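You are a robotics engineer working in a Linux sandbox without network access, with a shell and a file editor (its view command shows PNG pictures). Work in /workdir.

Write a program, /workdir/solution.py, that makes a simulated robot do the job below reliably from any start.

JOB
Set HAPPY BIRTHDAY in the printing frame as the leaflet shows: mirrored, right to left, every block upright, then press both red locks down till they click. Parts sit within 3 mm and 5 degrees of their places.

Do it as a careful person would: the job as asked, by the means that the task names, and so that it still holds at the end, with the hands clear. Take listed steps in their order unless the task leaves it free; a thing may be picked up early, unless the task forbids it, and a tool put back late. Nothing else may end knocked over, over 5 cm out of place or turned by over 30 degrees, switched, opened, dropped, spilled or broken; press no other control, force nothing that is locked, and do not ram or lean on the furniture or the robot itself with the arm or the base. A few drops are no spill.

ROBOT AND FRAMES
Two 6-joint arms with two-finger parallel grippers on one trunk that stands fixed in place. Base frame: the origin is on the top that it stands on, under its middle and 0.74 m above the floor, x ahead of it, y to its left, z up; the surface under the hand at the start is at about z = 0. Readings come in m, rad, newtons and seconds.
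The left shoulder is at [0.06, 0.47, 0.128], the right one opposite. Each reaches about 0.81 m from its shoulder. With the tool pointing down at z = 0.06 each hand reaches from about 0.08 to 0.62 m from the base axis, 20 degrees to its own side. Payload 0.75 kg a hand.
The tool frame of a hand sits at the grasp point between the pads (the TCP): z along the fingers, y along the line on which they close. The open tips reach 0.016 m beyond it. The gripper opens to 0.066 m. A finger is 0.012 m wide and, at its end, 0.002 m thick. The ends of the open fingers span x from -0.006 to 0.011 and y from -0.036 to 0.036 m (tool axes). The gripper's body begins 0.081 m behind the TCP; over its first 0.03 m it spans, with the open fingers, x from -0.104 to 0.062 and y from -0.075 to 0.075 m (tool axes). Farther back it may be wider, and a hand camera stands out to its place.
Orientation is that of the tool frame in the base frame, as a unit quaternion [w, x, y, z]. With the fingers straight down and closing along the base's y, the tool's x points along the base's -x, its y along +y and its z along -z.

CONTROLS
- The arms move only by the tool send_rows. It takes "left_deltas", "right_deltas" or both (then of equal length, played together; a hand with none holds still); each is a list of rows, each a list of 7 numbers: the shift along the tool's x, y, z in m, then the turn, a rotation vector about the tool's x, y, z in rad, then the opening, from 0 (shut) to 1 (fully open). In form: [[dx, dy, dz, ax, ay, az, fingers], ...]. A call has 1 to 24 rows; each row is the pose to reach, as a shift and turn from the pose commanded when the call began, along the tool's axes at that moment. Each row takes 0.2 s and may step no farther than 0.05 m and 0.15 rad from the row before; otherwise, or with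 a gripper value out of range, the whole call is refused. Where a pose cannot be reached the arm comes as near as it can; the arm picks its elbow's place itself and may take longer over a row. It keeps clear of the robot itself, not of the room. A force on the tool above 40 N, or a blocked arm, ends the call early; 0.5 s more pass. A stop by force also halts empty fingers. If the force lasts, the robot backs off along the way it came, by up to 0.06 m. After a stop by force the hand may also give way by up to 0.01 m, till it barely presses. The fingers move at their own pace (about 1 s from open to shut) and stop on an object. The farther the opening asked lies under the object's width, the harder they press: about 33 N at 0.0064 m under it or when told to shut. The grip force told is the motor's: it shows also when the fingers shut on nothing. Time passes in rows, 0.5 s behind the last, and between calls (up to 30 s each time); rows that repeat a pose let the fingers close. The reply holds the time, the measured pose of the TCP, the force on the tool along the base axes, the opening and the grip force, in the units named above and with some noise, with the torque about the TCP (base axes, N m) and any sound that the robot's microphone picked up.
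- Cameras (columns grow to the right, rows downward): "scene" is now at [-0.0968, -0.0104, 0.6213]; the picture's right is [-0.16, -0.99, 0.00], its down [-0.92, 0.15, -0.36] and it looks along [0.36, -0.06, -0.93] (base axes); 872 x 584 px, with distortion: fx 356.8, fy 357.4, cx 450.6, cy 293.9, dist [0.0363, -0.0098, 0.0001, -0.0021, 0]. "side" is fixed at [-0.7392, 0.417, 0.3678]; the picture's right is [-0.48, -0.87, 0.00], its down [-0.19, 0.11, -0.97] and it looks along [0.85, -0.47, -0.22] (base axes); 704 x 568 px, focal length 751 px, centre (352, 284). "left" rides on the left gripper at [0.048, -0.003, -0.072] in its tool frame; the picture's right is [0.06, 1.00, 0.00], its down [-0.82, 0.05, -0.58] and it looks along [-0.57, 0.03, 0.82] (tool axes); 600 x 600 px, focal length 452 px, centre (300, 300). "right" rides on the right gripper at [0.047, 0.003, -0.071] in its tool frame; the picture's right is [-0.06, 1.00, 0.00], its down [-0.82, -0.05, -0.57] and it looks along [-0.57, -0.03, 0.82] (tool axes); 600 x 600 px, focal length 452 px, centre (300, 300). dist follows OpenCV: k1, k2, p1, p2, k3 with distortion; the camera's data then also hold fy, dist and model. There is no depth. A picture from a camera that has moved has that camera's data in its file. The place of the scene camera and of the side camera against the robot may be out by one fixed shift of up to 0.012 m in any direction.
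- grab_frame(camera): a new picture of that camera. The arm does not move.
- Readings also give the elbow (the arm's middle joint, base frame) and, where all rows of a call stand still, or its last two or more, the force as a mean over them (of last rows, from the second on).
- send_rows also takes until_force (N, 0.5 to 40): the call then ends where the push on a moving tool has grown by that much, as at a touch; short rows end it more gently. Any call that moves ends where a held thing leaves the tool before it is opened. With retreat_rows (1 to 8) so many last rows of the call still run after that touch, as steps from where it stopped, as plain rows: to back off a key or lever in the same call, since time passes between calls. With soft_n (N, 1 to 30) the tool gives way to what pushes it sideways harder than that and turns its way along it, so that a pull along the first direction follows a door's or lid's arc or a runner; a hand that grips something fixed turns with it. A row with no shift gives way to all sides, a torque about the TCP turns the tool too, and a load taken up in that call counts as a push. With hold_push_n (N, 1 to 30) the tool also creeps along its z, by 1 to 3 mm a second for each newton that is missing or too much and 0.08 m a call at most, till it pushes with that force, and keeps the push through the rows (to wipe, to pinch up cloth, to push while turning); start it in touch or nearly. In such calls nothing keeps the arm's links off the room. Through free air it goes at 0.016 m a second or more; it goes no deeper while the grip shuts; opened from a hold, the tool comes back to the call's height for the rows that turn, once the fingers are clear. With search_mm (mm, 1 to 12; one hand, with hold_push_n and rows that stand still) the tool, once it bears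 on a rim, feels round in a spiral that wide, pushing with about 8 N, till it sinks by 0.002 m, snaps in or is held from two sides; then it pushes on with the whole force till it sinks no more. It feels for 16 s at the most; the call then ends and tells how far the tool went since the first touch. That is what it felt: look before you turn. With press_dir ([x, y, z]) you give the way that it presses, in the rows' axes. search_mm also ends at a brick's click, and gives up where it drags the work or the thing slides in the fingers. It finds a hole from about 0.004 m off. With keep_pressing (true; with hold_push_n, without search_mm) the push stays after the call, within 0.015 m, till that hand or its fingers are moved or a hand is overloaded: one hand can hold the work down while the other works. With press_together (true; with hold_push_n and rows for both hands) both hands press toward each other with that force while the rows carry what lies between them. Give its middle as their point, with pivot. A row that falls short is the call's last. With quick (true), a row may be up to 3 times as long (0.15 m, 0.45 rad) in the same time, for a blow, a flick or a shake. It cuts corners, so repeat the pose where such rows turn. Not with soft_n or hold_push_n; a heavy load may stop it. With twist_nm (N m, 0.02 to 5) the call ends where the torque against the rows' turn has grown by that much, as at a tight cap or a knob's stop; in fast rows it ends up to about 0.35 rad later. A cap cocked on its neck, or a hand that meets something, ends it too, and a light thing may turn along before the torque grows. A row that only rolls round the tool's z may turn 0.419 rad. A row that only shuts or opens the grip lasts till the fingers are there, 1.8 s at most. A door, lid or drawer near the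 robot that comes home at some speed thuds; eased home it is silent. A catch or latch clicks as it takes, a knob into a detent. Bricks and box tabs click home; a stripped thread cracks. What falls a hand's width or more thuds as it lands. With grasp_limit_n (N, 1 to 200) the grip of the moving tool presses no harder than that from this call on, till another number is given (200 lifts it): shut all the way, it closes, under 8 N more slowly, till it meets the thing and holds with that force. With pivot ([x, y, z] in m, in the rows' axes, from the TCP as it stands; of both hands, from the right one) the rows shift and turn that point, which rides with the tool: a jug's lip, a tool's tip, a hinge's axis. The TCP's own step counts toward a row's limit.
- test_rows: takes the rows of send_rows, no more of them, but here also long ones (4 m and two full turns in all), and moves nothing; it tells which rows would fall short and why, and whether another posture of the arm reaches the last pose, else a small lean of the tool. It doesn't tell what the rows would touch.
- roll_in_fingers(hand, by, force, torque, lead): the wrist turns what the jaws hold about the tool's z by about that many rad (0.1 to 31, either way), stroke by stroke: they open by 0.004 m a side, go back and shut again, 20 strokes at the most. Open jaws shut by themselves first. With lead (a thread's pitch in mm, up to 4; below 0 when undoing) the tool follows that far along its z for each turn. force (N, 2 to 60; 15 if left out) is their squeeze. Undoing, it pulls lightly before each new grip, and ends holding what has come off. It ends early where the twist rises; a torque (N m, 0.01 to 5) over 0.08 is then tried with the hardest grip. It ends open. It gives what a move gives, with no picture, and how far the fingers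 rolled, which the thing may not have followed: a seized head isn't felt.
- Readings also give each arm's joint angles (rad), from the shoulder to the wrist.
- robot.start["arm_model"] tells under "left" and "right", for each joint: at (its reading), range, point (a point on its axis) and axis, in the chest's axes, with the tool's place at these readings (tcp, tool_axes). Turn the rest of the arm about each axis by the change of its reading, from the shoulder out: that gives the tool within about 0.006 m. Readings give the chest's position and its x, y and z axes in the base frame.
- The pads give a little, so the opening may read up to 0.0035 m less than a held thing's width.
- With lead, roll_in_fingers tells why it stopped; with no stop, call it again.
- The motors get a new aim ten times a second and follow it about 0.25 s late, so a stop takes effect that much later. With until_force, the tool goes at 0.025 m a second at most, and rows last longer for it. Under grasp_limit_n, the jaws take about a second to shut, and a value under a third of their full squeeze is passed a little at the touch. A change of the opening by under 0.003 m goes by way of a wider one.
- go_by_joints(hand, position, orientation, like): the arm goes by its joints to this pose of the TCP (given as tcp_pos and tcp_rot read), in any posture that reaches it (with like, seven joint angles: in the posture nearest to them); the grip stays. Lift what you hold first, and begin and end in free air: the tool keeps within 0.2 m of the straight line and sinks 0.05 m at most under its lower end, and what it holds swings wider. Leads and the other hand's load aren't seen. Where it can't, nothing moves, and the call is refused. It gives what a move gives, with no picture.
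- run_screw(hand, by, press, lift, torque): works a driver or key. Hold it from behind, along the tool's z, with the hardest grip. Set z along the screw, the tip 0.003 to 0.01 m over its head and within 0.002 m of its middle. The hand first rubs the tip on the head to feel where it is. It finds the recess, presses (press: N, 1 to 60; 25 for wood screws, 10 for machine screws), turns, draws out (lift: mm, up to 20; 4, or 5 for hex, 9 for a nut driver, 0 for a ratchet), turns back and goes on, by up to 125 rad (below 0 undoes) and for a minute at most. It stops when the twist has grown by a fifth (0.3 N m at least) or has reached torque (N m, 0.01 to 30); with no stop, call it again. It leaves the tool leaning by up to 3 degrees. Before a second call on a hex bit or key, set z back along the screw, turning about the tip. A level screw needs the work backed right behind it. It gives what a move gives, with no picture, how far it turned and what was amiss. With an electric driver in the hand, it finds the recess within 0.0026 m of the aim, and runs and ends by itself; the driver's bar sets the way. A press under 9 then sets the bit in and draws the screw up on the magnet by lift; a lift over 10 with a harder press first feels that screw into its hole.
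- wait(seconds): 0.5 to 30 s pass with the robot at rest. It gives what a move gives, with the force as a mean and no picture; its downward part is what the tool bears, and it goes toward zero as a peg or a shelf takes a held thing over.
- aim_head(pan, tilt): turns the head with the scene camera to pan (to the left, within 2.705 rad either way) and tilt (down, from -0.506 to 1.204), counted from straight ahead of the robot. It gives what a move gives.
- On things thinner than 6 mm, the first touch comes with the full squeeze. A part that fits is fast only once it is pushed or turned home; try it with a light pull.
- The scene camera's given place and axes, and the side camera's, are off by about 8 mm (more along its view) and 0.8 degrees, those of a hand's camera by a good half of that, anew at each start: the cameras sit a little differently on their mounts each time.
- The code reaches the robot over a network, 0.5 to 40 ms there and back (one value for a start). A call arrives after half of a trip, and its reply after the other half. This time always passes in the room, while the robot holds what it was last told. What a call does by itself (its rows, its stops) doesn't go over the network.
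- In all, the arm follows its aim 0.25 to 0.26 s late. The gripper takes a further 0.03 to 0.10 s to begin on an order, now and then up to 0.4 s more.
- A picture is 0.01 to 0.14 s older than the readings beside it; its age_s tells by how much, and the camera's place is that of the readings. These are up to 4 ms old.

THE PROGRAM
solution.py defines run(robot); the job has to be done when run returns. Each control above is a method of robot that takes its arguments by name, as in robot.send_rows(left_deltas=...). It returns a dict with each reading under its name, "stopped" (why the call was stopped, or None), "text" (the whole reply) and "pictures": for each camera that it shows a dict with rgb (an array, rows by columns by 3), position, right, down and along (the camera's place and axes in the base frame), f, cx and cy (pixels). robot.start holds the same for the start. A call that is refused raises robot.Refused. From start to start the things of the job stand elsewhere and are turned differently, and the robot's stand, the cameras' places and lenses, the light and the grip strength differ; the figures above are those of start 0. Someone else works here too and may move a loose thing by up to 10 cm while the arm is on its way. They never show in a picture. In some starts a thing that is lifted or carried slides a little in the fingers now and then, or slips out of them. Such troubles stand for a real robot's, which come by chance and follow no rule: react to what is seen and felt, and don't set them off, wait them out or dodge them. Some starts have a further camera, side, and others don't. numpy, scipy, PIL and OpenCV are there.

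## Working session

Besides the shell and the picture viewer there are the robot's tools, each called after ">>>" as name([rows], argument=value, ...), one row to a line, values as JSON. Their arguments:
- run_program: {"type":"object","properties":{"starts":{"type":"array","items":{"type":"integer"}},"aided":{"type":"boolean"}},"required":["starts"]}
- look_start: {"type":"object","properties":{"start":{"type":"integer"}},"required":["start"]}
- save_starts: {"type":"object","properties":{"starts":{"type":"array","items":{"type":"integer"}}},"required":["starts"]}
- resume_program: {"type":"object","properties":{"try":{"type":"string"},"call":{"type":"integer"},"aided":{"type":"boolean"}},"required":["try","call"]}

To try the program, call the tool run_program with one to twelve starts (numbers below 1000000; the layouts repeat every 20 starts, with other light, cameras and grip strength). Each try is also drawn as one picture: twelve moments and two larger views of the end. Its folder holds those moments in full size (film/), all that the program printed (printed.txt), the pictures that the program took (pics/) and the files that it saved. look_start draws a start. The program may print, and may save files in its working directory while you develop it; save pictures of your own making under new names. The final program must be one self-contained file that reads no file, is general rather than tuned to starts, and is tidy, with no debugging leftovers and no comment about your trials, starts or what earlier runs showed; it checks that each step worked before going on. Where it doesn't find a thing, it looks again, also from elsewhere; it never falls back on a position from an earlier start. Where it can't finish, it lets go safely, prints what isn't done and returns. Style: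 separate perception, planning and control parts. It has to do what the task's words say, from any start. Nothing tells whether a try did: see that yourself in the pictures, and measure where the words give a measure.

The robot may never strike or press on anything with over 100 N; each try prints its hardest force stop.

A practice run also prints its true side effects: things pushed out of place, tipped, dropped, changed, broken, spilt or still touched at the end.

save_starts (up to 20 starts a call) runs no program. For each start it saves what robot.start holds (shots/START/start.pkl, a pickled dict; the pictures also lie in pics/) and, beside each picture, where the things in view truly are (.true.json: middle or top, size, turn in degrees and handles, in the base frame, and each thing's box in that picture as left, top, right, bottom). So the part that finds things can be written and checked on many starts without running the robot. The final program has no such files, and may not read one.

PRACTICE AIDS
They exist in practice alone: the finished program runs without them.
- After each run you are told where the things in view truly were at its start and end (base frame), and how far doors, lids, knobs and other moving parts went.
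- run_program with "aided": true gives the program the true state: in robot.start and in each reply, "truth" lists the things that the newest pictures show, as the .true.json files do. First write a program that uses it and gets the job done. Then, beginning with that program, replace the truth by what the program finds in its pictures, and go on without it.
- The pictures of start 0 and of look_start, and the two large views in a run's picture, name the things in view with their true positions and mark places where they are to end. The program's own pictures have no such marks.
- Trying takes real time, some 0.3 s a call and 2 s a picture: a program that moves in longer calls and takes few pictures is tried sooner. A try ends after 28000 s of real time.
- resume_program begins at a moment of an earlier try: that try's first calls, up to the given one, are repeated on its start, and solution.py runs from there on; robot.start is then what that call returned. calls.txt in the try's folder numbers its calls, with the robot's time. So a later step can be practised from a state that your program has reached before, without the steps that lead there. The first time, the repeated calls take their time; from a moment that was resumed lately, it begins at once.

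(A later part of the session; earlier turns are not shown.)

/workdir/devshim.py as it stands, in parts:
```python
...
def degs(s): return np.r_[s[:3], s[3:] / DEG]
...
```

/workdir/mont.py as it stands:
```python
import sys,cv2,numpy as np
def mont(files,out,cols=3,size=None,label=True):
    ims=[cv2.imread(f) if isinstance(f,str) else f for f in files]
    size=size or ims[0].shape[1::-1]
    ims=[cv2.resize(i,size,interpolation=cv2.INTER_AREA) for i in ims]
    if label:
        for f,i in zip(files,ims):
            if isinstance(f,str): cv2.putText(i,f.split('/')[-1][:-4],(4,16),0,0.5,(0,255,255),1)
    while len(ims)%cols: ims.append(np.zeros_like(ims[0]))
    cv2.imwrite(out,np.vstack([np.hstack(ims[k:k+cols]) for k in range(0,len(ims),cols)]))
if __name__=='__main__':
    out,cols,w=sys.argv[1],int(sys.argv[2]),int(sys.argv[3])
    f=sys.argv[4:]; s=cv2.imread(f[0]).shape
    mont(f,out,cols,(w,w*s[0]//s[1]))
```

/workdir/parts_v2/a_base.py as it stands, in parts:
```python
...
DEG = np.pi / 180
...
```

>>> run_program(starts=[20,21,22,23,24,25,26,27,28,29,30,31])

```text
start 20: the program ran to its end; ended at 512 s after 385 calls; force stops 0; side effects: none; picture: runs/017_start20/film.png
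truly, at the start (base frame, m): printing frame middle [0.161, 0.001, 0.009], turned -91.0 degrees; candle ornament block middle [0.12, -0.235, 0.02], turned -90.0 degrees; letter h block middle [0.18, -0.175, 0.02], turned -88.0 degrees; letter a block middle [0.175, 0.239, 0.02], turned -93.0 degrees; letter p block middle [0.06, -0.175, 0.02], turned -94.0 degrees; letter p block middle [0.06, -0.295, 0.02], turned -87.0 degrees; letter y block middle [0.24, -0.235, 0.02], turned -88.0 degrees; candle ornament block middle [0.115, 0.3, 0.02], turned -91.0 degrees; letter b block middle [0.055, 0.301, 0.02], turned -87.0 degrees; letter i block middle [0.115, 0.24, 0.02], turned -90.0 degrees; letter r block middle [0.12, -0.175, 0.02], turned -84.0 degrees; letter t block middle [0.114, 0.18, 0.02], turned -94.0 degrees; letter h block middle [0.18, -0.235, 0.02], turned -89.0 degrees; letter d block middle [0.175, 0.299, 0.02], turned -91.0 degrees; letter a block middle [0.06, -0.235, 0.02], turned -92.0 degrees; letter y block middle [0.055, 0.241, 0.02], turned -90.0 degrees
truly, at the end (base frame, m): printing frame middle [0.161, 0.001, 0.009], turned -91.0 degrees; candle ornament block middle [0.184, -0.074, 0.02], turned -91.0 degrees; letter h block middle [0.136, -0.004, 0.02], turned -91.0 degrees; letter a block middle [0.137, 0.039, 0.02], turned -91.0 degrees; letter p block middle [0.186, 0.013, 0.02], turned -91.0 degrees; letter p block middle [0.186, -0.006, 0.02], turned -91.0 degrees; letter y block middle [0.186, 0.033, 0.02], turned -91.0 degrees; candle ornament block middle [0.187, 0.058, 0.02], turned -91.0 degrees; letter b block middle [0.135, -0.077, 0.02], turned -91.0 degrees; letter i block middle [0.135, -0.061, 0.02], turned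 -91.0 degrees; letter r block middle [0.135, -0.044, 0.02], turned -91.0 degrees; letter t block middle [0.136, -0.024, 0.02], turned -91.0 degrees; letter h block middle [0.185, -0.049, 0.02], turned -91.0 degrees; letter d block middle [0.136, 0.017, 0.02], turned -91.0 degrees; letter a block middle [0.185, -0.027, 0.02], turned -91.0 degrees; letter y block middle [0.137, 0.062, 0.02], turned -91.0 degrees
Both rows are set and locked.

start 21: the program ran to its end; ended at 529 s after 400 calls; force stops 0; side effects: none; picture: runs/017_start21/film.png
truly, at the start (base frame, m): printing frame middle [0.156, -0.012, 0.009], turned -91.0 degrees; candle ornament block middle [0.12, -0.235, 0.02], turned -90.0 degrees; letter h block middle [0.18, -0.175, 0.02], turned -88.0 degrees; letter a block middle [0.173, 0.241, 0.02], turned -95.0 degrees; letter p block middle [0.06, -0.175, 0.02], turned -94.0 degrees; letter p block middle [0.06, -0.295, 0.02], turned -87.0 degrees; letter y block middle [0.24, -0.235, 0.02], turned -88.0 degrees; candle ornament block middle [0.115, 0.303, 0.02], turned -92.0 degrees; letter b block middle [0.055, 0.306, 0.02], turned -88.0 degrees; letter i block middle [0.113, 0.243, 0.02], turned -92.0 degrees; letter r block middle [0.12, -0.175, 0.02], turned -84.0 degrees; letter t block middle [0.11, 0.183, 0.02], turned -96.0 degrees; letter h block middle [0.18, -0.235, 0.02], turned -89.0 degrees; letter d block middle [0.175, 0.301, 0.02], turned -92.0 degrees; letter a block middle [0.06, -0.235, 0.02], turned -92.0 degrees; letter y block middle [0.053, 0.246, 0.02], turned -91.0 degrees
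truly, at the end (base frame, m): printing frame middle [0.156, -0.012, 0.009], turned -91.0 degrees; candle ornament block middle [0.179, -0.088, 0.02], turned -91.0 degrees; letter h block middle [0.131, -0.017, 0.02], turned -91.0 degrees; letter a block middle [0.132, 0.026, 0.02], turned -91.0 degrees; letter p block middle [0.181, -0.001, 0.02], turned -91.0 degrees; letter p block middle [0.181, -0.02, 0.02], turned -91.0 degrees; letter y block middle [0.182, 0.019, 0.02], turned -92.0 degrees; candle ornament block middle [0.183, 0.044, 0.02], turned -92.0 degrees; letter b block middle [0.129, -0.091, 0.02], turned -91.0 degrees; letter i block middle [0.13, -0.074, 0.02], turned -91.0 degrees; letter r block middle [0.13, -0.058, 0.02], turned -91.0 degrees; letter t block middle [0.131, -0.038, 0.02], turned -91.0 degrees; letter h block middle [0.18, -0.063, 0.02], turned -91.0 degrees; letter d block middle [0.132, 0.004, 0.02], turned -91.0 degrees; letter a block middle [0.18, -0.041, 0.02], turned -91.0 degrees; letter y block middle [0.133, 0.049, 0.02], turned -91.0 degrees
Both rows are set and locked.

start 22: the program ran to its end; ended at 520 s after 382 calls; force stops 0; side effects: none; picture: runs/017_start22/film.png
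truly, at the start (base frame, m): printing frame middle [0.168, 0.015, 0.009], turned -91.0 degrees; candle ornament block middle [0.114, -0.251, 0.02], turned -85.0 degrees; letter h block middle [0.168, -0.186, 0.02], turned -83.0 degrees; letter a block middle [0.178, 0.245, 0.02], turned -92.0 degrees; letter p block middle [0.048, -0.196, 0.02], turned -89.0 degrees; letter p block middle [0.059, -0.316, 0.02], turned -81.0 degrees; letter y block middle [0.233, -0.24, 0.02], turned -83.0 degrees; candle ornament block middle [0.118, 0.305, 0.02], turned -89.0 degrees; letter b block middle [0.058, 0.304, 0.02], turned -86.0 degrees; letter i block middle [0.118, 0.245, 0.02], turned -89.0 degrees; letter r block middle [0.108, -0.191, 0.02], turned -79.0 degrees; letter t block middle [0.119, 0.185, 0.02], turned -93.0 degrees; letter h block middle [0.173, -0.245, 0.02], turned -84.0 degrees; letter d block middle [0.178, 0.305, 0.02], turned -90.0 degrees; letter a block middle [0.054, -0.256, 0.02], turned -87.0 degrees; letter y block middle [0.058, 0.244, 0.02], turned -88.0 degrees
truly, at the end (base frame, m): printing frame middle [0.168, 0.015, 0.009], turned -91.0 degrees; candle ornament block middle [0.192, -0.06, 0.02], turned -91.0 degrees; letter h block middle [0.142, 0.01, 0.02], turned -91.0 degrees; letter a block middle [0.143, 0.053, 0.02], turned -91.0 degrees; letter p block middle [0.192, 0.027, 0.02], turned -90.0 degrees; letter p block middle [0.192, 0.008, 0.02], turned -91.0 degrees; letter y block middle [0.193, 0.047, 0.02], turned -90.0 degrees; candle ornament block middle [0.193, 0.072, 0.02], turned -90.0 degrees; letter b block middle [0.142, -0.063, 0.02], turned -91.0 degrees; letter i block middle [0.142, -0.047, 0.02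], turned -91.0 degrees; letter r block middle [0.142, -0.031, 0.02], turned -91.0 degrees; letter t block middle [0.143, -0.011, 0.02], turned -91.0 degrees; letter h block middle [0.192, -0.035, 0.02], turned -91.0 degrees; letter d block middle [0.143, 0.031, 0.02], turned -91.0 degrees; letter a block middle [0.192, -0.013, 0.02], turned -91.0 degrees; letter y block middle [0.143, 0.076, 0.02], turned -91.0 degrees
Both rows are set and locked.

start 23: the program ran to its end; ended at 504 s after 379 calls; force stops 0; side effects: none; picture: runs/017_start23/film.png
truly, at the start (base frame, m): printing frame middle [0.156, 0.001, 0.009], turned -97.0 degrees; candle ornament block middle [0.12, -0.235, 0.02], turned -90.0 degrees; letter h block middle [0.18, -0.175, 0.02], turned -88.0 degrees; letter a block middle [0.18, 0.235, 0.02], turned -93.0 degrees; letter p block middle [0.06, -0.175, 0.02], turned -94.0 degrees; letter p block middle [0.06, -0.295, 0.02], turned -87.0 degrees; letter y block middle [0.24, -0.235, 0.02], turned -88.0 degrees; candle ornament block middle [0.12, 0.295, 0.02], turned -90.0 degrees; letter b block middle [0.06, 0.295, 0.02], turned -86.0 degrees; letter i block middle [0.12, 0.235, 0.02], turned -89.0 degrees; letter r block middle [0.12, -0.175, 0.02], turned -84.0 degrees; letter t block middle [0.12, 0.175, 0.02], turned -94.0 degrees; letter h block middle [0.18, -0.235, 0.02], turned -89.0 degrees; letter d block middle [0.18, 0.295, 0.02], turned -90.0 degrees; letter a block middle [0.06, -0.235, 0.02], turned -92.0 degrees; letter y block middle [0.06, 0.235, 0.02], turned -89.0 degrees
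truly, at the end (base frame, m): printing frame middle [0.156, 0.001, 0.009], turned -97.0 degrees; candle ornament block middle [0.172, -0.076, 0.02], turned -97.0 degrees; letter h block middle [0.13, -0.001, 0.02], turned -97.0 degrees; letter a block middle [0.136, 0.042, 0.02], turned -97.0 degrees; letter p block middle [0.182, 0.01, 0.02], turned -97.0 degrees; letter p block middle [0.179, -0.009, 0.02], turned -97.0 degrees; letter y block middle [0.185, 0.03, 0.02], turned -97.0 degrees; candle ornament block middle [0.188, 0.055, 0.02], turned -97.0 degrees; letter b block middle [0.121, -0.074, 0.02], turned -97.0 degrees; letter i block middle [0.124, -0.058, 0.02], turned -97.0 degrees; letter r block middle [0.125, -0.041, 0.02], turned -97.0 degrees; letter t block middle [0.128, -0.022, 0.02], turned -97.0 degrees; letter h block middle [0.175, -0.052, 0.02], turned -97.0 degrees; letter d block middle [0.133, 0.02, 0.02], turned -97.0 degrees; letter a block middle [0.177, -0.03, 0.02], turned -97.0 degrees; letter y block middle [0.138, 0.064, 0.02], turned -97.0 degrees
Both rows are set and locked.

start 24: the program ran to its end; ended at 522 s after 394 calls; force stops 0; side effects: none; picture: runs/017_start24/film.png
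truly, at the start (base frame, m): printing frame middle [0.171, -0.009, 0.009], turned -81.0 degrees; candle ornament block middle [0.12, -0.235, 0.02], turned -90.0 degrees; letter h block middle [0.18, -0.175, 0.02], turned -88.0 degrees; letter a block middle [0.181, 0.235, 0.02], turned -90.0 degrees; letter p block middle [0.06, -0.175, 0.02], turned -94.0 degrees; letter p block middle [0.06, -0.295, 0.02], turned -87.0 degrees; letter y block middle [0.24, -0.235, 0.02], turned -88.0 degrees; candle ornament block middle [0.119, 0.292, 0.02], turned -88.0 degrees; letter b block middle [0.059, 0.29, 0.02], turned -84.0 degrees; letter i block middle [0.121, 0.232, 0.02], turned -87.0 degrees; letter r block middle [0.12, -0.175, 0.02], turned -84.0 degrees; letter t block middle [0.123, 0.172, 0.02], turned -91.0 degrees; letter h block middle [0.18, -0.235, 0.02], turned -89.0 degrees; letter d block middle [0.179, 0.295, 0.02], turned -88.0 degrees; letter a block middle [0.06, -0.235, 0.02], turned -92.0 degrees; letter y block middle [0.061, 0.23, 0.02], turned -87.0 degrees
truly, at the end (base frame, m): printing frame middle [0.171, -0.009, 0.009], turned -81.0 degrees; candle ornament block middle [0.207, -0.079, 0.02], turned -81.0 degrees; letter h block middle [0.147, -0.019, 0.02], turned -81.0 degrees; letter a block middle [0.141, 0.024, 0.02], turned -81.0 degrees; letter p block middle [0.194, 0.007, 0.02], turned -81.0 degrees; letter p block middle [0.197, -0.012, 0.02], turned -81.0 degrees; letter y block middle [0.19, 0.027, 0.02], turned -81.0 degrees; candle ornament block middle [0.187, 0.052, 0.02], turned -81.0 degrees; letter b block middle [0.159, -0.091, 0.02], turned -81.0 degrees; letter i block middle [0.156, -0.075, 0.02], turned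 -81.0 degrees; letter r block middle [0.153, -0.058, 0.02], turned -81.0 degrees; letter t block middle [0.15, -0.039, 0.02], turned -81.0 degrees; letter h block middle [0.203, -0.055, 0.02], turned -81.0 degrees; letter d block middle [0.144, 0.002, 0.02], turned -81.0 degrees; letter a block middle [0.2, -0.033, 0.02], turned -81.0 degrees; letter y block middle [0.137, 0.047, 0.02], turned -81.0 degrees
Both rows are set and locked.

start 25: the program ran to its end; ended at 806 s after 591 calls; force stops 0; side effects: none; picture: runs/017_start25/film.png
truly, at the start (base frame, m): printing frame middle [0.147, 0.011, 0.009], turned -89.0 degrees; candle ornament block middle [0.123, -0.24, 0.02], turned -90.0 degrees; letter h block middle [0.183, -0.18, 0.02], turned -88.0 degrees; letter a block middle [0.18, 0.235, 0.02], turned -93.0 degrees; letter p block middle [0.063, -0.18, 0.02], turned -94.0 degrees; letter p block middle [0.063, -0.3, 0.02], turned -86.0 degrees; letter y block middle [0.243, -0.24, 0.02], turned -88.0 degrees; candle ornament block middle [0.12, 0.295, 0.02], turned -90.0 degrees; letter b block middle [0.06, 0.295, 0.02], turned -86.0 degrees; letter i block middle [0.12, 0.235, 0.02], turned -89.0 degrees; letter r block middle [0.123, -0.18, 0.02], turned -84.0 degrees; letter t block middle [0.12, 0.175, 0.02], turned -94.0 degrees; letter h block middle [0.183, -0.24, 0.02], turned -89.0 degrees; letter d block middle [0.18, 0.295, 0.02], turned -90.0 degrees; letter a block middle [0.063, -0.24, 0.02], turned -92.0 degrees; letter y block middle [0.06, 0.235, 0.02], turned -89.0 degrees
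truly, at the end (base frame, m): printing frame middle [0.147, 0.011, 0.009], turned -89.0 degrees; candle ornament block middle [0.173, -0.063, 0.02], turned -89.0 degrees; letter h block middle [0.122, 0.005, 0.02], turned -89.0 degrees; letter a block middle [0.121, 0.048, 0.02], turned -89.0 degrees; letter p block middle [0.171, 0.024, 0.02], turned -89.0 degrees; letter p block middle [0.172, 0.005, 0.02], turned -89.0 degrees; letter y block middle [0.171, 0.044, 0.02], turned -89.0 degrees; candle ornament block middle [0.171, 0.069, 0.02], turned -89.0 degrees; letter b block middle [0.124, -0.068, 0.02], turned -89.0 degrees; letter i block middle [0.123, -0.052, 0.02], turned -89.0 degrees; letter r block middle [0.123, -0.035, 0.02], turned -89.0 degrees; letter t block middle [0.123, -0.015, 0.02], turned -89.0 degrees; letter h block middle [0.173, -0.038, 0.02], turned -89.0 degrees; letter d block middle [0.122, 0.026, 0.02], turned -89.0 degrees; letter a block middle [0.172, -0.016, 0.02], turned -89.0 degrees; letter y block middle [0.121, 0.071, 0.02], turned -89.0 degrees
lock in the far row: the lock has slipped out of the fingers
lock in the far row: something holds the right arm back
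lock in the far row: something holds the right arm back
lock in the far row: something holds the right arm back
lock in the far row: the right hand doesn't come to its place
lock in the far row: something holds the right arm back
lock in the far row: something holds the right arm back
lock in the far row: something holds the right arm back
lock in the far row: something holds the right arm back
lock in the far row: the lock is no longer where it was
lock in the far row: the lock is no longer where it was
lock in the far row: the lock is no longer where it was
Giving up: the lock in the far row doesn't work out
Not done: set the lock in the far row; set the lock in the near row; press the lock in the far row; press the lock in the near row

start 26: the program ran to its end; ended at 563 s after 416 calls; force stops 0; side effects: none; picture: runs/017_start26/film.png
truly, at the start (base frame, m): printing frame middle [0.145, 0.014, 0.009], turned -92.0 degrees; candle ornament block middle [0.12, -0.235, 0.02], turned -90.0 degrees; letter h block middle [0.18, -0.175, 0.02], turned -88.0 degrees; letter a block middle [0.179, 0.238, 0.02], turned -94.0 degrees; letter p block middle [0.06, -0.175, 0.02], turned -94.0 degrees; letter p block middle [0.06, -0.295, 0.02], turned -87.0 degrees; letter y block middle [0.24, -0.235, 0.02], turned -88.0 degrees; candle ornament block middle [0.121, 0.299, 0.02], turned -91.0 degrees; letter b block middle [0.061, 0.3, 0.02], turned -87.0 degrees; letter i block middle [0.119, 0.239, 0.02], turned -91.0 degrees; letter r block middle [0.12, -0.175, 0.02], turned -84.0 degrees; letter t block middle [0.118, 0.179, 0.02], turned -95.0 degrees; letter h block middle [0.18, -0.235, 0.02], turned -89.0 degrees; letter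 d block middle [0.181, 0.298, 0.02], turned -91.0 degrees; letter a block middle [0.06, -0.235, 0.02], turned -92.0 degrees; letter y block middle [0.059, 0.24, 0.02], turned -90.0 degrees
truly, at the end (base frame, m): printing frame middle [0.145, 0.014, 0.009], turned -92.0 degrees; candle ornament block middle [0.167, -0.061, 0.02], turned -92.0 degrees; letter h block middle [0.12, 0.009, 0.02], turned -92.0 degrees; letter a block middle [0.121, 0.053, 0.02], turned -92.0 degrees; letter p block middle [0.17, 0.025, 0.02], turned -92.0 degrees; letter p block middle [0.169, 0.006, 0.02], turned -92.0 degrees; letter y block middle [0.171, 0.046, 0.02], turned -92.0 degrees; candle ornament block middle [0.172, 0.071, 0.02], turned -92.0 degrees; letter b block middle [0.118, -0.064, 0.02], turned -92.0 degrees; letter i block middle [0.118, -0.047, 0.02], turned -92.0 degrees; letter r block middle [0.119, -0.031, 0.02], turned -92.0 degrees; letter t block middle [0.119, -0.011, 0.02], turned -92.0 degrees; letter h block middle [0.168, -0.037, 0.02], turned -92.0 degrees; letter d block middle [0.121, 0.031, 0.02], turned -92.0 degrees; letter a block middle [0.169, -0.015, 0.02], turned -92.0 degrees; letter y block middle [0.122, 0.075, 0.02], turned -92.0 degrees
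lock in the far row: a pose is out of the right arm's reach
Both rows are set and locked.

start 27: the program ran to its end; ended at 531 s after 397 calls; force stops 0; side effects: none; picture: runs/017_start27/film.png
truly, at the start (base frame, m): printing frame middle [0.178, -0.006, 0.009], turned -89.0 degrees; candle ornament block middle [0.119, -0.243, 0.02], turned -88.0 degrees; letter h block middle [0.177, -0.181, 0.02], turned -86.0 degrees; letter a block middle [0.18, 0.249, 0.02], turned -94.0 degrees; letter p block middle [0.057, -0.186, 0.02], turned -92.0 degrees; letter p block middle [0.062, -0.306, 0.02], turned -84.0 degrees; letter y block middle [0.239, -0.238, 0.02], turned -86.0 degrees; candle ornament block middle [0.121, 0.31, 0.02], turned -91.0 degrees; letter b block middle [0.061, 0.311, 0.02], turned -87.0 degrees; letter i block middle [0.12, 0.25, 0.02], turned -90.0 degrees; letter r block middle [0.117, -0.183, 0.02], turned -82.0 degrees; letter t block middle [0.119, 0.19, 0.02], turned -94.0 degrees; letter h block middle [0.179, -0.241, 0.02], turned -87.0 degrees; letter d block middle [0.181, 0.309, 0.02], turned -91.0 degrees; letter a block middle [0.059, -0.246, 0.02], turned -89.0 degrees; letter y block middle [0.06, 0.251, 0.02], turned -90.0 degrees
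truly, at the end (base frame, m): printing frame middle [0.178, -0.006, 0.009], turned -89.0 degrees; candle ornament block middle [0.205, -0.08, 0.02], turned -89.0 degrees; letter h block middle [0.154, -0.012, 0.02], turned -89.0 degrees; letter a block middle [0.153, 0.031, 0.02], turned -89.0 degrees; letter p block middle [0.203, 0.006, 0.02], turned -89.0 degrees; letter p block middle [0.203, -0.013, 0.02], turned -89.0 degrees; letter y block middle [0.202, 0.027, 0.02], turned -89.0 degrees; candle ornament block middle [0.202, 0.052, 0.02], turned -89.0 degrees; letter b block middle [0.156, -0.085, 0.02], turned -89.0 degrees; letter i block middle [0.155, -0.069, 0.02], turned -89.0 degrees; letter r block middle [0.154, -0.053, 0.02], turned -89.0 degrees; letter t block middle [0.154, -0.033, 0.02], turned -89.0 degrees; letter h block middle [0.204, -0.056, 0.02], turned -89.0 degrees; letter d block middle [0.153, 0.009, 0.02], turned -89.0 degrees; letter a block middle [0.204, -0.034, 0.02], turned -89.0 degrees; letter y block middle [0.152, 0.054, 0.02], turned -89.0 degrees
candles in the far row: the candles is no longer where it was
Both rows are set and locked.

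start 28: the program ran to its end; ended at 527 s after 390 calls; force stops 0; side effects: none; picture: runs/017_start28/film.png
truly, at the start (base frame, m): printing frame middle [0.151, -0.004, 0.009], turned -86.0 degrees; candle ornament block middle [0.122, -0.242, 0.02], turned -89.0 degrees; letter h block middle [0.181, -0.181, 0.02], turned -87.0 degrees; letter a block middle [0.172, 0.226, 0.02], turned -95.0 degrees; letter p block middle [0.061, -0.183, 0.02], turned -93.0 degrees; letter p block middle [0.063, -0.303, 0.02], turned -86.0 degrees; letter y block middle [0.242, -0.24, 0.02], turned -87.0 degrees; candle ornament block middle [0.115, 0.288, 0.02], turned -92.0 degrees; letter b block middle [0.055, 0.29, 0.02], turned -89.0 degrees; letter i block middle [0.112, 0.228, 0.02], turned -92.0 degrees; letter r block middle [0.121, -0.182, 0.02], turned -83.0 degrees; letter t block middle [0.11, 0.168, 0.02], turned -96.0 degrees; letter h block middle [0.182, -0.241, 0.02], turned -88.0 degrees; letter d block middle [0.175, 0.286, 0.02], turned -93.0 degrees; letter a block middle [0.062, -0.243, 0.02], turned -91.0 degrees; letter y block middle [0.052, 0.231, 0.02], turned -91.0 degrees
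truly, at the end (base frame, m): printing frame middle [0.151, -0.004, 0.009], turned -86.0 degrees; candle ornament block middle [0.181, -0.077, 0.02], turned -86.0 degrees; letter h block middle [0.127, -0.012, 0.02], turned -86.0 degrees; letter a block middle [0.124, 0.032, 0.02], turned -86.0 degrees; letter p block middle [0.176, 0.01, 0.02], turned -86.0 degrees; letter p block middle [0.177, -0.009, 0.02], turned -86.0 degrees; letter y block middle [0.173, 0.03, 0.02], turned -86.0 degrees; candle ornament block middle [0.172, 0.055, 0.02], turned -86.0 degrees; letter b block middle [0.132, -0.084, 0.02], turned -86.0 degrees; letter i block middle [0.131, -0.068, 0.02], turned -86.0 degrees; letter r block middle [0.129, -0.052, 0.02], turned -86.0 degrees; letter t block middle [0.128, -0.032, 0.02], turned -86.0 degrees; letter h block middle [0.18, -0.052, 0.02], turned -86.0 degrees; letter d block middle [0.125, 0.01, 0.02], turned -86.0 degrees; letter a block middle [0.178, -0.03, 0.02], turned -86.0 degrees; letter y block middle [0.122, 0.054, 0.02], turned -86.0 degrees
Both rows are set and locked.

start 29: the program ran to its end; ended at 539 s after 403 calls; force stops 0; side effects: none; picture: runs/017_start29/film.png
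truly, at the start (base frame, m): printing frame middle [0.156, 0.017, 0.009], turned -88.0 degrees; candle ornament block middle [0.1, -0.242, 0.02], turned -74.0 degrees; letter h block middle [0.142, -0.168, 0.02], turned -73.0 degrees; letter a block middle [0.18, 0.235, 0.02], turned -93.0 degrees; letter p block middle [0.026, -0.2, 0.02], turned -79.0 degrees; letter p block middle [0.058, -0.316, 0.02], turned -71.0 degrees; letter y block middle [0.216, -0.21, 0.02], turned -73.0 degrees; candle ornament block middle [0.12, 0.295, 0.02], turned -90.0 degrees; letter b block middle [0.06, 0.295, 0.02], turned -86.0 degrees; letter i block middle [0.12, 0.235, 0.02], turned -89.0 degrees; letter r block middle [0.084, -0.184, 0.02], turned -69.0 degrees; letter t block middle [0.12, 0.175, 0.02], turned -94.0 degrees; letter h block middle [0.158, -0.226, 0.02], turned -74.0 degrees; letter d block middle [0.18, 0.295, 0.02], turned -90.0 degrees; letter a block middle [0.042, -0.258, 0.02], turned -76.0 degrees; letter y block middle [0.06, 0.235, 0.02], turned -89.0 degrees
truly, at the end (base frame, m): printing frame middle [0.156, 0.017, 0.009], turned -88.0 degrees; candle ornament block middle [0.184, -0.057, 0.02], turned -88.0 degrees; letter h block middle [0.132, 0.01, 0.02], turned -88.0 degrees; letter a block middle [0.13, 0.054, 0.02], turned -88.0 degrees; letter p block middle [0.181, 0.029, 0.02], turned -88.0 degrees; letter p block middle [0.182, 0.01, 0.02], turned -88.0 degrees; letter y block middle [0.181, 0.05, 0.02], turned -88.0 degrees; candle ornament block middle [0.18, 0.075, 0.02], turned -88.0 degrees; letter b block middle [0.134, -0.063, 0.02], turned -88.0 degrees; letter i block middle [0.133, -0.047, 0.02], turned -88.0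 degrees; letter r block middle [0.133, -0.03, 0.02], turned -88.0 degrees; letter t block middle [0.132, -0.01, 0.02], turned -88.0 degrees; letter h block middle [0.183, -0.033, 0.02], turned -88.0 degrees; letter d block middle [0.131, 0.031, 0.02], turned -88.0 degrees; letter a block middle [0.182, -0.011, 0.02], turned -88.0 degrees; letter y block middle [0.13, 0.076, 0.02], turned -88.0 degrees
Both rows are set and locked.

start 30: the program ran to its end; ended at 572 s after 427 calls; force stops 0; side effects: none; picture: runs/017_start30/film.png
truly, at the start (base frame, m): printing frame middle [0.175, 0.001, 0.009], turned -81.0 degrees; candle ornament block middle [0.123, -0.231, 0.02], turned -91.0 degrees; letter h block middle [0.184, -0.172, 0.02], turned -89.0 degrees; letter a block middle [0.179, 0.228, 0.02], turned -91.0 degrees; letter p block middle [0.064, -0.17, 0.02], turned -95.0 degrees; letter p block middle [0.062, -0.29, 0.02], turned -88.0 degrees; letter y block middle [0.243, -0.234, 0.02], turned -89.0 degrees; candle ornament block middle [0.118, 0.286, 0.02], turned -89.0 degrees; letter b block middle [0.058, 0.285, 0.02], turned -85.0 degrees; letter i block middle [0.119, 0.226, 0.02], turned -88.0 degrees; letter r block middle [0.124, -0.171, 0.02], turned -85.0 degrees; letter t block middle [0.12, 0.166, 0.02], turned -92.0 degrees; letter h block middle [0.183, -0.232, 0.02], turned -90.0 degrees; letter d block middle [0.178, 0.288, 0.02], turned -89.0 degrees; letter a block middle [0.063, -0.23, 0.02], turned -93.0 degrees; letter y block middle [0.059, 0.225, 0.02], turned -88.0 degrees
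truly, at the end (base frame, m): printing frame middle [0.175, 0.001, 0.009], turned -81.0 degrees; candle ornament block middle [0.212, -0.069, 0.02], turned -81.0 degrees; letter h block middle [0.151, -0.009, 0.02], turned -81.0 degrees; letter a block middle [0.144, 0.034, 0.02], turned -81.0 degrees; letter p block middle [0.198, 0.017, 0.02], turned -81.0 degrees; letter p block middle [0.201, -0.002, 0.02], turned -81.0 degrees; letter y block middle [0.194, 0.038, 0.02], turned -81.0 degrees; candle ornament block middle [0.191, 0.062, 0.02], turned -81.0 degrees; letter b block middle [0.163, -0.081, 0.02], turned -81.0 degrees; letter i block middle [0.161, -0.065, 0.02], turned -81.0 degrees; letter r block middle [0.158, -0.048, 0.02], turned -81.0 degrees; letter t block middle [0.155, -0.029, 0.02], turned -81.0 degrees; letter h block middle [0.208, -0.044, 0.02], turned -81.0 degrees; letter d block middle [0.148, 0.012, 0.02], turned -81.0 degrees; letter a block middle [0.205, -0.023, 0.02], turned -81.0 degrees; letter y block middle [0.14, 0.056, 0.02], turned -81.0 degrees
H in the near row: the H is no longer where it was
Both rows are set and locked.

start 31: the program ran to its end; ended at 511 s after 372 calls; force stops 0; side effects: none; picture: runs/017_start31/film.png
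truly, at the start (base frame, m): printing frame middle [0.151, 0.0, 0.009], turned -104.0 degrees; candle ornament block middle [0.12, -0.235, 0.02], turned -90.0 degrees; letter h block middle [0.18, -0.175, 0.02], turned -88.0 degrees; letter a block middle [0.176, 0.239, 0.02], turned -96.0 degrees; letter p block middle [0.06, -0.175, 0.02], turned -94.0 degrees; letter p block middle [0.06, -0.295, 0.02], turned -87.0 degrees; letter y block middle [0.24, -0.235, 0.02], turned -88.0 degrees; candle ornament block middle [0.12, 0.302, 0.02], turned -93.0 degrees; letter b block middle [0.06, 0.305, 0.02], turned -89.0 degrees; letter i block middle [0.117, 0.242, 0.02], turned -92.0 degrees; letter r block middle [0.12, -0.175, 0.02], turned -84.0 degrees; letter t block middle [0.113, 0.182, 0.02], turned -97.0 degrees; letter h block middle [0.18, -0.235, 0.02], turned -89.0 degrees; letter d block middle [0.18, 0.299, 0.02], turned -93.0 degrees; letter a block middle [0.06, -0.235, 0.02], turned -92.0 degrees; letter y block middle [0.057, 0.245, 0.02], turned -92.0 degrees
truly, at the end (base frame, m): printing frame middle [0.151, 0.0, 0.009], turned -104.0 degrees; candle ornament block middle [0.158, -0.079, 0.02], turned -104.0 degrees; letter h block middle [0.126, 0.0, 0.02], turned -104.0 degrees; letter a block middle [0.136, 0.042, 0.02], turned -104.0 degrees; letter p block middle [0.178, 0.005, 0.02], turned -104.0 degrees; letter p block middle [0.174, -0.013, 0.02], turned -104.0 degrees; letter y block middle [0.183, 0.025, 0.02], turned -104.0 degrees; candle ornament block middle [0.189, 0.049, 0.02], turned -104.0 degrees; letter b block middle [0.108, -0.071, 0.02], turned -104.0 degrees; letter i block middle [0.112, -0.055, 0.02], turned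 -104.0 degrees; letter r block middle [0.116, -0.039, 0.02], turned -104.0 degrees; letter t block middle [0.121, -0.02, 0.02], turned -104.0 degrees; letter h block middle [0.164, -0.055, 0.02], turned -104.0 degrees; letter d block middle [0.131, 0.02, 0.02], turned -104.0 degrees; letter a block middle [0.169, -0.034, 0.02], turned -104.0 degrees; letter y block middle [0.142, 0.064, 0.02], turned -103.0 degrees
Both rows are set and locked.
```

```bash
cd /workdir; grep -n "plan lock" runs/017_start25/notes.txt | head -3; awk '/plan lock/{f=1} f' runs/017_start25/notes.txt | grep -v "^[0-9]*: SET \|confirm [A-Zc]" | cut -c1-230 | head -90
```

```text
327:313: plan lock right 2.09 38.70 lean 12.00 None
329:317: plan lock right 2.09 38.70 lean 12.00 None
370:331: plan lock right 2.43 38.70 lean 12.00 None
313: plan lock right 2.09 38.70 lean 12.00 None
317: ((lock 1.00 [122.1 -296.5 6.8]))
317: plan lock right 2.09 38.70 lean 12.00 None
319:   confirm lock 1.00 [0.2 -0.4 0.4 0.1 -0.3 -0.1]
319:   settled 0 [0.5 1.3 0.2 -0.3 -0.0 -0.0]
320:   settled 0 [-0.3 0.3 -0.3 -0.2 -0.1 -0.0]
321:   width 24.00 23.50 [9.2 -0.4 27.3]
322: STOPPED stopped in row 6 (right hand): the held thing left the tool; the commanded pose is now the measured one 0.00 [122.4 -293.6 70.4]
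322: SETBACK lock in the far row the lock has slipped out of the fingers
325:   frame 0.99 231 [0.3 0.8 0.0 0.1 -0.1 0.2]
327:   frame 1.00 216 [-0.3 -0.0 -0.0 0.3 -0.1 -0.0]
329:   frame 0.93 165 [0.5 0.1 0.0 -0.4 -0.1 -0.1]
331: ((lock 0.97 [124.3 -290.7 5.8]))
331: plan lock right 2.43 38.70 lean 12.00 None
333: ((lock 1.00 [123.4 -291.4 7.3]))
333: plan lock right 2.43 38.70 lean 12.00 None
335:   confirm lock 1.00 [0.0 0.1 -0.1 0.8 -0.0 -0.2]
343:   settled 8 [-1.3 -3.6 -1.5 1.1 -1.9 -0.2]
352:   settled 8 [-3.3 -2.2 -1.3 1.0 -1.1 1.2]
353:   width 24.00 23.90 [12.7 2.5 28.1]
355: SETBACK lock in the far row something holds the right arm back
364:   frame 0.99 207 [0.4 -0.3 -0.0 0.1 0.3 0.1]
366:   frame 1.00 220 [-0.7 -0.1 -0.1 0.2 0.0 -0.0]
368:   frame 0.92 170 [-0.2 0.3 0.1 -0.1 -0.1 0.0]
370:   frame 0.94 150 [0.4 -0.3 0.2 -0.3 -0.0 -0.1]
370: plan lock right 2.12 38.70 lean 12.00 None
372: ((lock 1.00 [120.7 -174.1 6.7]))
372: plan lock right 2.12 38.70 lean 12.00 None
374:   confirm lock 1.00 [0.1 -0.1 0.3 0.1 -0.2 -0.2]
377:   settled 3 [-1.8 -0.1 -3.9 0.2 -1.9 -0.2]
378: SETBACK lock in the far row something holds the right arm back
381:   frame 0.99 223 [0.3 0.2 -0.1 0.2 0.4 0.1]
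383:   frame 1.00 222 [-0.4 0.1 -0.2 0.2 -0.1 -0.1]
385:   frame 0.93 168 [-0.0 0.0 0.4 -0.4 -0.0 -0.0]
387: ((lock 1.00 [121.2 -173.2 5.4]))
387: plan lock right 2.13 38.70 lean 12.00 None
389: ((lock 1.00 [120.8 -174.2 6.8]))
389: plan lock right 2.13 38.70 lean 12.00 None
391:   confirm lock 1.00 [-0.2 -0.3 0.3 0.2 -0.2 0.0]
393:   settled 2 [-0.6 -2.1 -1.6 0.4 -1.9 0.3]
394: SETBACK lock in the far row something holds the right arm back
397:   frame 0.99 207 [0.5 -0.4 -0.2 0.2 0.3 0.1]
399:   frame 1.00 217 [-0.5 0.3 -0.1 0.2 -0.1 -0.1]
401:   frame 0.89 161 [-0.1 -0.3 -0.1 -0.3 -0.0 0.1]
403:   frame 0.95 152 [0.1 0.3 0.4 -0.2 -0.0 0.0]
405: ((lock 1.00 [121.2 -173.7 5.7]))
405: plan lock right 2.13 38.70 lean 12.00 None
407: ((lock 1.00 [120.9 -174.2 6.7]))
407: plan lock right 2.12 38.70 lean 12.00 None
409:   confirm lock 1.00 [-0.1 -0.1 0.4 0.2 -0.2 -0.1]
417:   settled 8 [-0.3 -1.5 -1.6 0.7 -1.1 -0.1]
426:   settled 8 [-4.2 -1.3 -3.1 0.4 -1.0 -0.4]
426: SETBACK lock in the far row the right hand doesn't come to its place
429:   frame 0.99 209 [0.1 -0.4 -0.0 0.2 0.4 0.1]
431:   frame 1.00 220 [-0.1 0.4 -0.3 0.2 -0.0 -0.2]
433:   frame 0.94 166 [-0.1 0.1 0.6 -0.4 -0.1 0.0]
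435: ((lock 1.00 [121.0 -173.7 5.4]))
435: plan lock right 2.13 38.70 lean 12.00 None
437: ((lock 1.00 [120.6 -174.3 6.8]))
437: plan lock right 2.13 38.70 lean 12.00 None
439:   confirm lock 1.00 [-0.1 0.1 0.3 0.2 -0.2 -0.1]
447:   settled 8 [-1.9 -1.8 -3.3 1.4 -1.7 0.3]
456:   settled 8 [-1.1 -1.8 -1.2 1.5 -0.4 0.6]
457:   width 24.00 23.50 [10.1 2.4 28.1]
460:   held 1.00 [-0.1 -0.3 -0.6 1.9 0.4 -0.3]
460:   frame 0.87 77 [-0.4 -0.0 -0.1 0.0 -0.0 -0.0]
462:   settled 2 [-1.6 -0.5 -2.7 0.2 -1.3 0.5]
464:   held 0.99 [0.1 -0.6 0.4 -2.1 -0.2 -0.1]
464:   frame 0.90 47 [-0.0 -0.2 0.4 0.1 -0.0 0.1]
467: SETBACK lock in the far row something holds the right arm back
476:   frame 1.00 208 [0.5 -0.4 -0.4 -0.0 0.5 -0.1]
478:   frame 1.00 220 [0.0 0.4 -0.1 0.2 -0.0 -0.1]
480:   frame 0.92 167 [0.1 0.5 0.2 -0.1 -0.2 0.0]
482:   frame 0.94 148 [-0.3 -0.5 0.3 -0.4 0.1 0.1]
482: plan lock right 2.12 38.70 lean 12.00 None
484: ((lock 1.00 [121.1 -174.5 6.5]))
484: plan lock right 2.12 38.70 lean 12.00 None
486:   confirm lock 1.00 [-0.2 -0.4 0.6 0.1 -0.2 0.1]
494:   settled 8 [-0.3 -2.3 -1.8 1.0 -1.0 0.1]
495: SETBACK lock in the far row something holds the right arm back
498:   frame 1.00 208 [0.2 0.0 -0.3 0.2 0.4 0.0]
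500:   frame 1.00 219 [-0.4 -0.0 -0.1 0.2 -0.0 -0.0]
502:   frame 0.94 169 [0.4 0.3 0.3 -0.4 -0.1 -0.1]
504: ((lock 1.00 [121.5 -174.2 5.3]))
504: plan lock right 2.13 38.70 lean 12.00 None
506: ((lock 1.00 [120.9 -174.8 7.0]))
506: plan lock right 2.13 38.70 lean 12.00 None
508:   confirm lock 1.00 [-0.0 -0.0 0.1 0.1 -0.2 -0.1]
510:   settled 2 [-0.3 -1.1 -1.3 0.5 -1.9 -0.0]
511: SETBACK lock in the far row something holds the right arm back
```

```bash
cd /workdir; awk '/plan lock/{f=1} f' runs/017_start26/notes.txt | grep -v "^[0-9]*: SET \|confirm [A-Zc]" | cut -c1-230 | head -60
```

```text
326: plan lock right 2.04 38.70 lean 8.00 None
330: ((lock 1.00 [125.7 -296.2 8.9]))
330: plan lock right 2.04 38.70 lean 8.00 None
332:   confirm lock 1.00 [-0.3 0.5 -0.1 0.5 0.1 0.0]
332:   settled 0 [0.7 -0.4 -0.3 0.2 -0.2 0.2]
333:   settled 0 [-0.2 0.3 0.3 0.1 0.1 -0.2]
334:   width 24.00 22.80 [8.2 -0.3 26.7]
337:   held 1.00 [-0.0 0.5 1.0 1.5 0.1 -0.1]
337:   frame 0.96 79 [-0.4 -0.4 -0.3 -0.0 0.1 -0.2]
337:   settled 0 [-0.5 0.6 -1.0 0.0 -1.4 -0.2]
339:   held 0.90 [-0.6 4.5 1.0 18.4 1.6 0.9]
339:   frame 0.96 43 [-0.1 -0.8 0.6 0.1 0.1 0.3]
339: SETBACK lock in the far row a pose is out of the right arm's reach
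348:   frame 0.99 206 [1.1 1.1 0.3 -0.3 -0.0 -0.2]
350:   frame 0.99 218 [-0.1 -0.1 0.1 -0.1 0.0 0.1]
352:   frame 0.98 163 [-0.4 -0.2 0.3 -0.0 -0.1 -0.0]
352: plan lock right 2.13 38.70 lean 12.00 None
354: ((lock 1.00 [126.7 -183.2 8.8]))
354: plan lock right 2.13 38.70 lean 12.00 None
356:   confirm lock 1.00 [-0.2 0.0 -0.3 0.5 0.0 -0.2]
356:   settled 0 [0.7 0.6 -0.4 0.0 -0.3 -0.2]
357:   settled 0 [0.7 0.1 0.3 0.1 -0.2 0.0]
358:   width 24.00 22.30 [8.3 -0.1 26.7]
361:   held 1.00 [-0.0 2.3 1.5 1.9 -0.1 -0.2]
361:   frame 0.93 83 [-0.6 -0.4 -0.1 0.1 0.0 -0.2]
362:   settled 1 [0.5 -0.2 0.6 0.0 -1.3 -0.2]
364:   held 1.00 [0.1 0.2 0.1 1.3 -0.2 -0.1]
364:   frame 1.00 45 [-0.3 -0.8 0.7 0.2 0.1 0.2]
367:   settled 3 [-0.2 -0.2 0.3 0.5 -1.0 0.1]
368:   entered [0.6 0.5 11.7]
369:   home [0.0 -0.6 10.5] (1.20 6.50 -1.90)
372:   frame 0.97 72 [0.4 0.8 -0.8 -0.0 -0.1 -0.1]
372:   confirm lock 1.00 [0.1 0.5 -1.7 -0.0 0.1 0.6]
372: plan lock left 0.74 38.70 lean 0.00 None
376: ((L 0.58 [129.3 107.3 8.2]) (lock 1.00 [65.7 184.1 7.7]))
376: plan lock left 0.74 38.70 lean 0.00 None
378:   confirm lock 1.00 [0.5 0.0 0.2 -0.3 -0.2 0.1]
378:   settled 0 [0.0 -1.1 -0.1 0.1 0.1 0.2]
379:   settled 0 [-0.3 -0.4 0.2 0.1 0.1 0.0]
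380:   width 24.00 21.90 [0.3 0.4 26.7]
383:   held 0.99 [-0.0 -0.3 0.5 -0.4 -0.2 0.1]
383:   frame 0.98 118 [0.4 0.4 -0.4 0.0 -0.0 0.1]
383:   settled 0 [0.9 -0.7 -0.8 -0.2 -0.3 -0.1]
385:   held 0.99 [0.0 0.1 -0.0 0.4 -0.0 0.0]
385:   frame 0.99 98 [0.1 -0.3 0.0 0.1 0.0 -0.1]
386:   settled 1 [0.2 0.0 1.6 -0.0 0.8 0.3]
387:   entered [-0.1 0.7 11.2]
388:   home [-0.5 0.5 10.3] (-0.80 3.50 -0.50)
391:   frame 0.99 144 [-0.4 -0.0 0.1 -0.1 0.1 0.0]
391:   confirm lock 1.00 [-0.1 0.3 -1.2 0.1 0.1 0.2]
393:   frame 0.96 121 [-0.1 -0.1 0.0 0.0 -0.0 -0.0]
394:   settled 0 [0.7 -0.3 0.7 -0.0 0.1 0.1]
396: HEARD snap
396:   pressing [25.2 80.9 27.8] (-1.50 2.40 10.10)
396: PRESSED 1 -0.37
399:   frame 0.99 188 [0.4 0.1 -0.0 0.0 -0.1 -0.0]
400:   settled 0 [0.4 0.1 1.0 -0.1 -0.1 -0.0]
402: HEARD snap
402:   pressing [-25.0 82.0 27.8] (0.80 0.70 10.40)
402: PRESSED 1 -0.43
```

View /workdir/runs/017_start25/film.png

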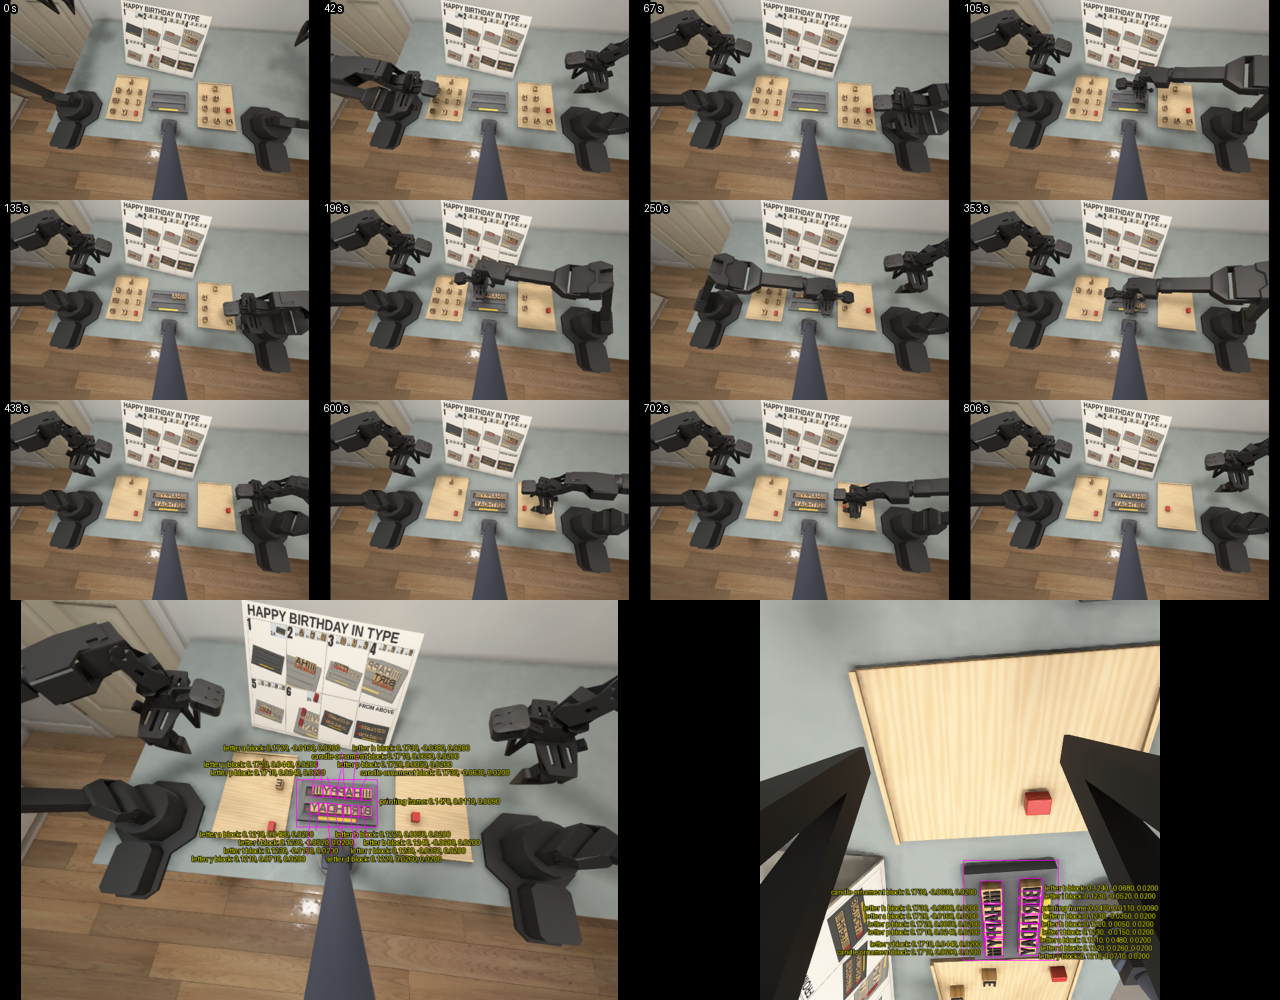

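```bash
cd /workdir; tail -42 runs/017_start25/notes.txt | grep -v "^[0-9]*: SET \|confirm [A-Zc]\|frame" | cut -c1-230; cat > t41.py <<'E'
exec(open('dev.py').read())
d=pickle.load(open('runs/017_start25/rec.pkl','rb'))
print(d['calls'][321][2]['text'])
for t in d['trace']:
    if 313<t['call']<345 and t['side']=='right':print(t['call'],degs(t['error']),(t['got']-t['want'])/DEG)
E
python3 t41.py
```

```text
575: ((lock 0.78 [121.4 -192.8 8.7]))
575: plan lock right 2.11 38.70 lean 12.00 None
577: ((lock 0.64 [121.2 -193.5 9.5]))
577: SETBACK lock in the far row the lock is no longer where it was
586: ((lock 0.78 [121.3 -192.5 7.7]))
586: plan lock right 2.11 38.70 lean 12.00 None
588: ((lock 0.66 [121.4 -193.6 9.4]))
588: SETBACK lock in the far row the lock is no longer where it was
time: 445.0
left_tcp_pos: [0.1998, 0.3324, 0.1901]
left_tcp_rot: [0.007, 0.707, 0.707, 0.022]
left_force: [-0.7, 0.5, 0.2]
left_moment: [0.01, 0.01, -0.01]
left_gripper_width: 0.0659
left_grasp_force: 0.0
left_joint angles: [0.824, -0.548, 0.0, 2.204, -0.045, 1.473, -0.744]
left_elbow: [-0.012, 0.5468, 0.4151]
right_tcp_pos: [0.1289, -0.298, 0.0673]
right_tcp_rot: [-0.079, 0.733, -0.674, -0.052]
right_force: [-0.2, 0.4, 0.9]
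right_moment: [-0.02, 0.05, 0.03]
right_gripper_width: 0.0
right_grasp_force: 23.6
right_joint angles: [1.138, -0.567, 0.0, 2.662, 0.065, 0.867, -0.557]
right_elbow: [0.013, -0.5712, 0.4127]
right joints allow a turn about the tool's z of: [3.491, -2.443]
chest position: [-0.0, -0.0001, 0.1279]
chest axes: [[1.0, 0.0, 0.0], [0.0, 1.0, 0.0], [0.0, 0.0, 1.0]]
head pan, tilt: [0.098, 1.201]
stopped in row 6 (right hand): the held thing left the tool; the commanded pose is now the measured one
316 [ 0.46 -0.49 -0.12  0.08 -0.07 -0.22] [-0.22 -0.14  0.07  0.   -0.02 -0.43]
318 [ 0.78  1.2  -0.34 -0.32 -0.05  0.1 ] [-0.15 -0.26  0.12  0.43  0.29 -0.33]
320 [-0.3   0.27 -0.34 -0.2  -0.14 -0.01] [-0.19 -0.07 -0.03  0.42  0.11 -0.51]
323 [-3.33 -0.99 -2.08  0.3  -0.83  0.29] [ 0.03 -0.29 -0.29  0.14 -0.29  0.29]
324 [-2.15 -1.79 -6.23  0.19 -0.89 -0.08] [-0.17 -0.31 -0.75 -0.02  0.15 -0.25]
326 [-2.47 -1.19 -3.63  0.09 -0.63  0.21] [-0.11 -0.16 -0.51  0.07  0.04  0.07]
328 [-2.43 -1.98 -5.96  0.16 -0.95  0.04] [-0.19 -0.39 -0.53  0.03 -0.05 -0.16]
330 [-1.51 -0.53 -1.6   0.19 -0.57  0.15] [-0.03 -0.15 -0.23  0.07 -0.21  0.1 ]
332 [-2.97 -1.84 -2.07  0.4  -0.47 -0.14] [ 0.21 -0.03 -0.46  0.24 -0.12  0.04]
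334 [-3.47 -1.31 -2.35  0.69 -0.66 -0.  ] [ 0.4  -0.55 -0.22  0.24 -0.22  0.37]
336 [-3.51 -0.84 -1.47  0.24 -0.55 -0.03] [ 0.38 -0.13 -0.32  0.41 -0.06  0.16]
337 [-3.16 -1.52 -1.56  0.32 -0.73  0.01] [ 0.02 -0.16 -0.28  0.65 -0.14 -0.3 ]
338 [-2.95 -1.71 -1.74  0.31 -0.55  0.18] [ 0.08 -0.12 -0.37  0.41 -0.03  0.08]
339 [-3.46 -1.43 -1.75  0.42 -0.71  0.15] [ 0.2  -0.25 -0.27  0.5  -0.21  0.11]
340 [-2.79 -1.19 -1.26  0.23 -0.31 -0.3 ] [ 0.38 -0.   -0.36  0.12 -0.05  0.05]
341 [-3.5  -1.61 -1.8   0.48 -0.42 -0.16] [ 0.48 -0.18 -0.39  0.12 -0.15  0.34]
342 [-3.   -1.84 -2.11  0.35 -0.09  0.04] [ 0.55 -0.05 -0.58 -0.26  0.13  0.86]
343 [-3.12 -1.79 -1.37  0.24 -0.37  0.07] [ 0.29  0.08 -0.46  0.23 -0.05  0.28]
344 [-3.46 -1.65 -1.77  0.46 -0.49  0.11] [ 0.38 -0.24 -0.35  0.2  -0.12  0.44]
```

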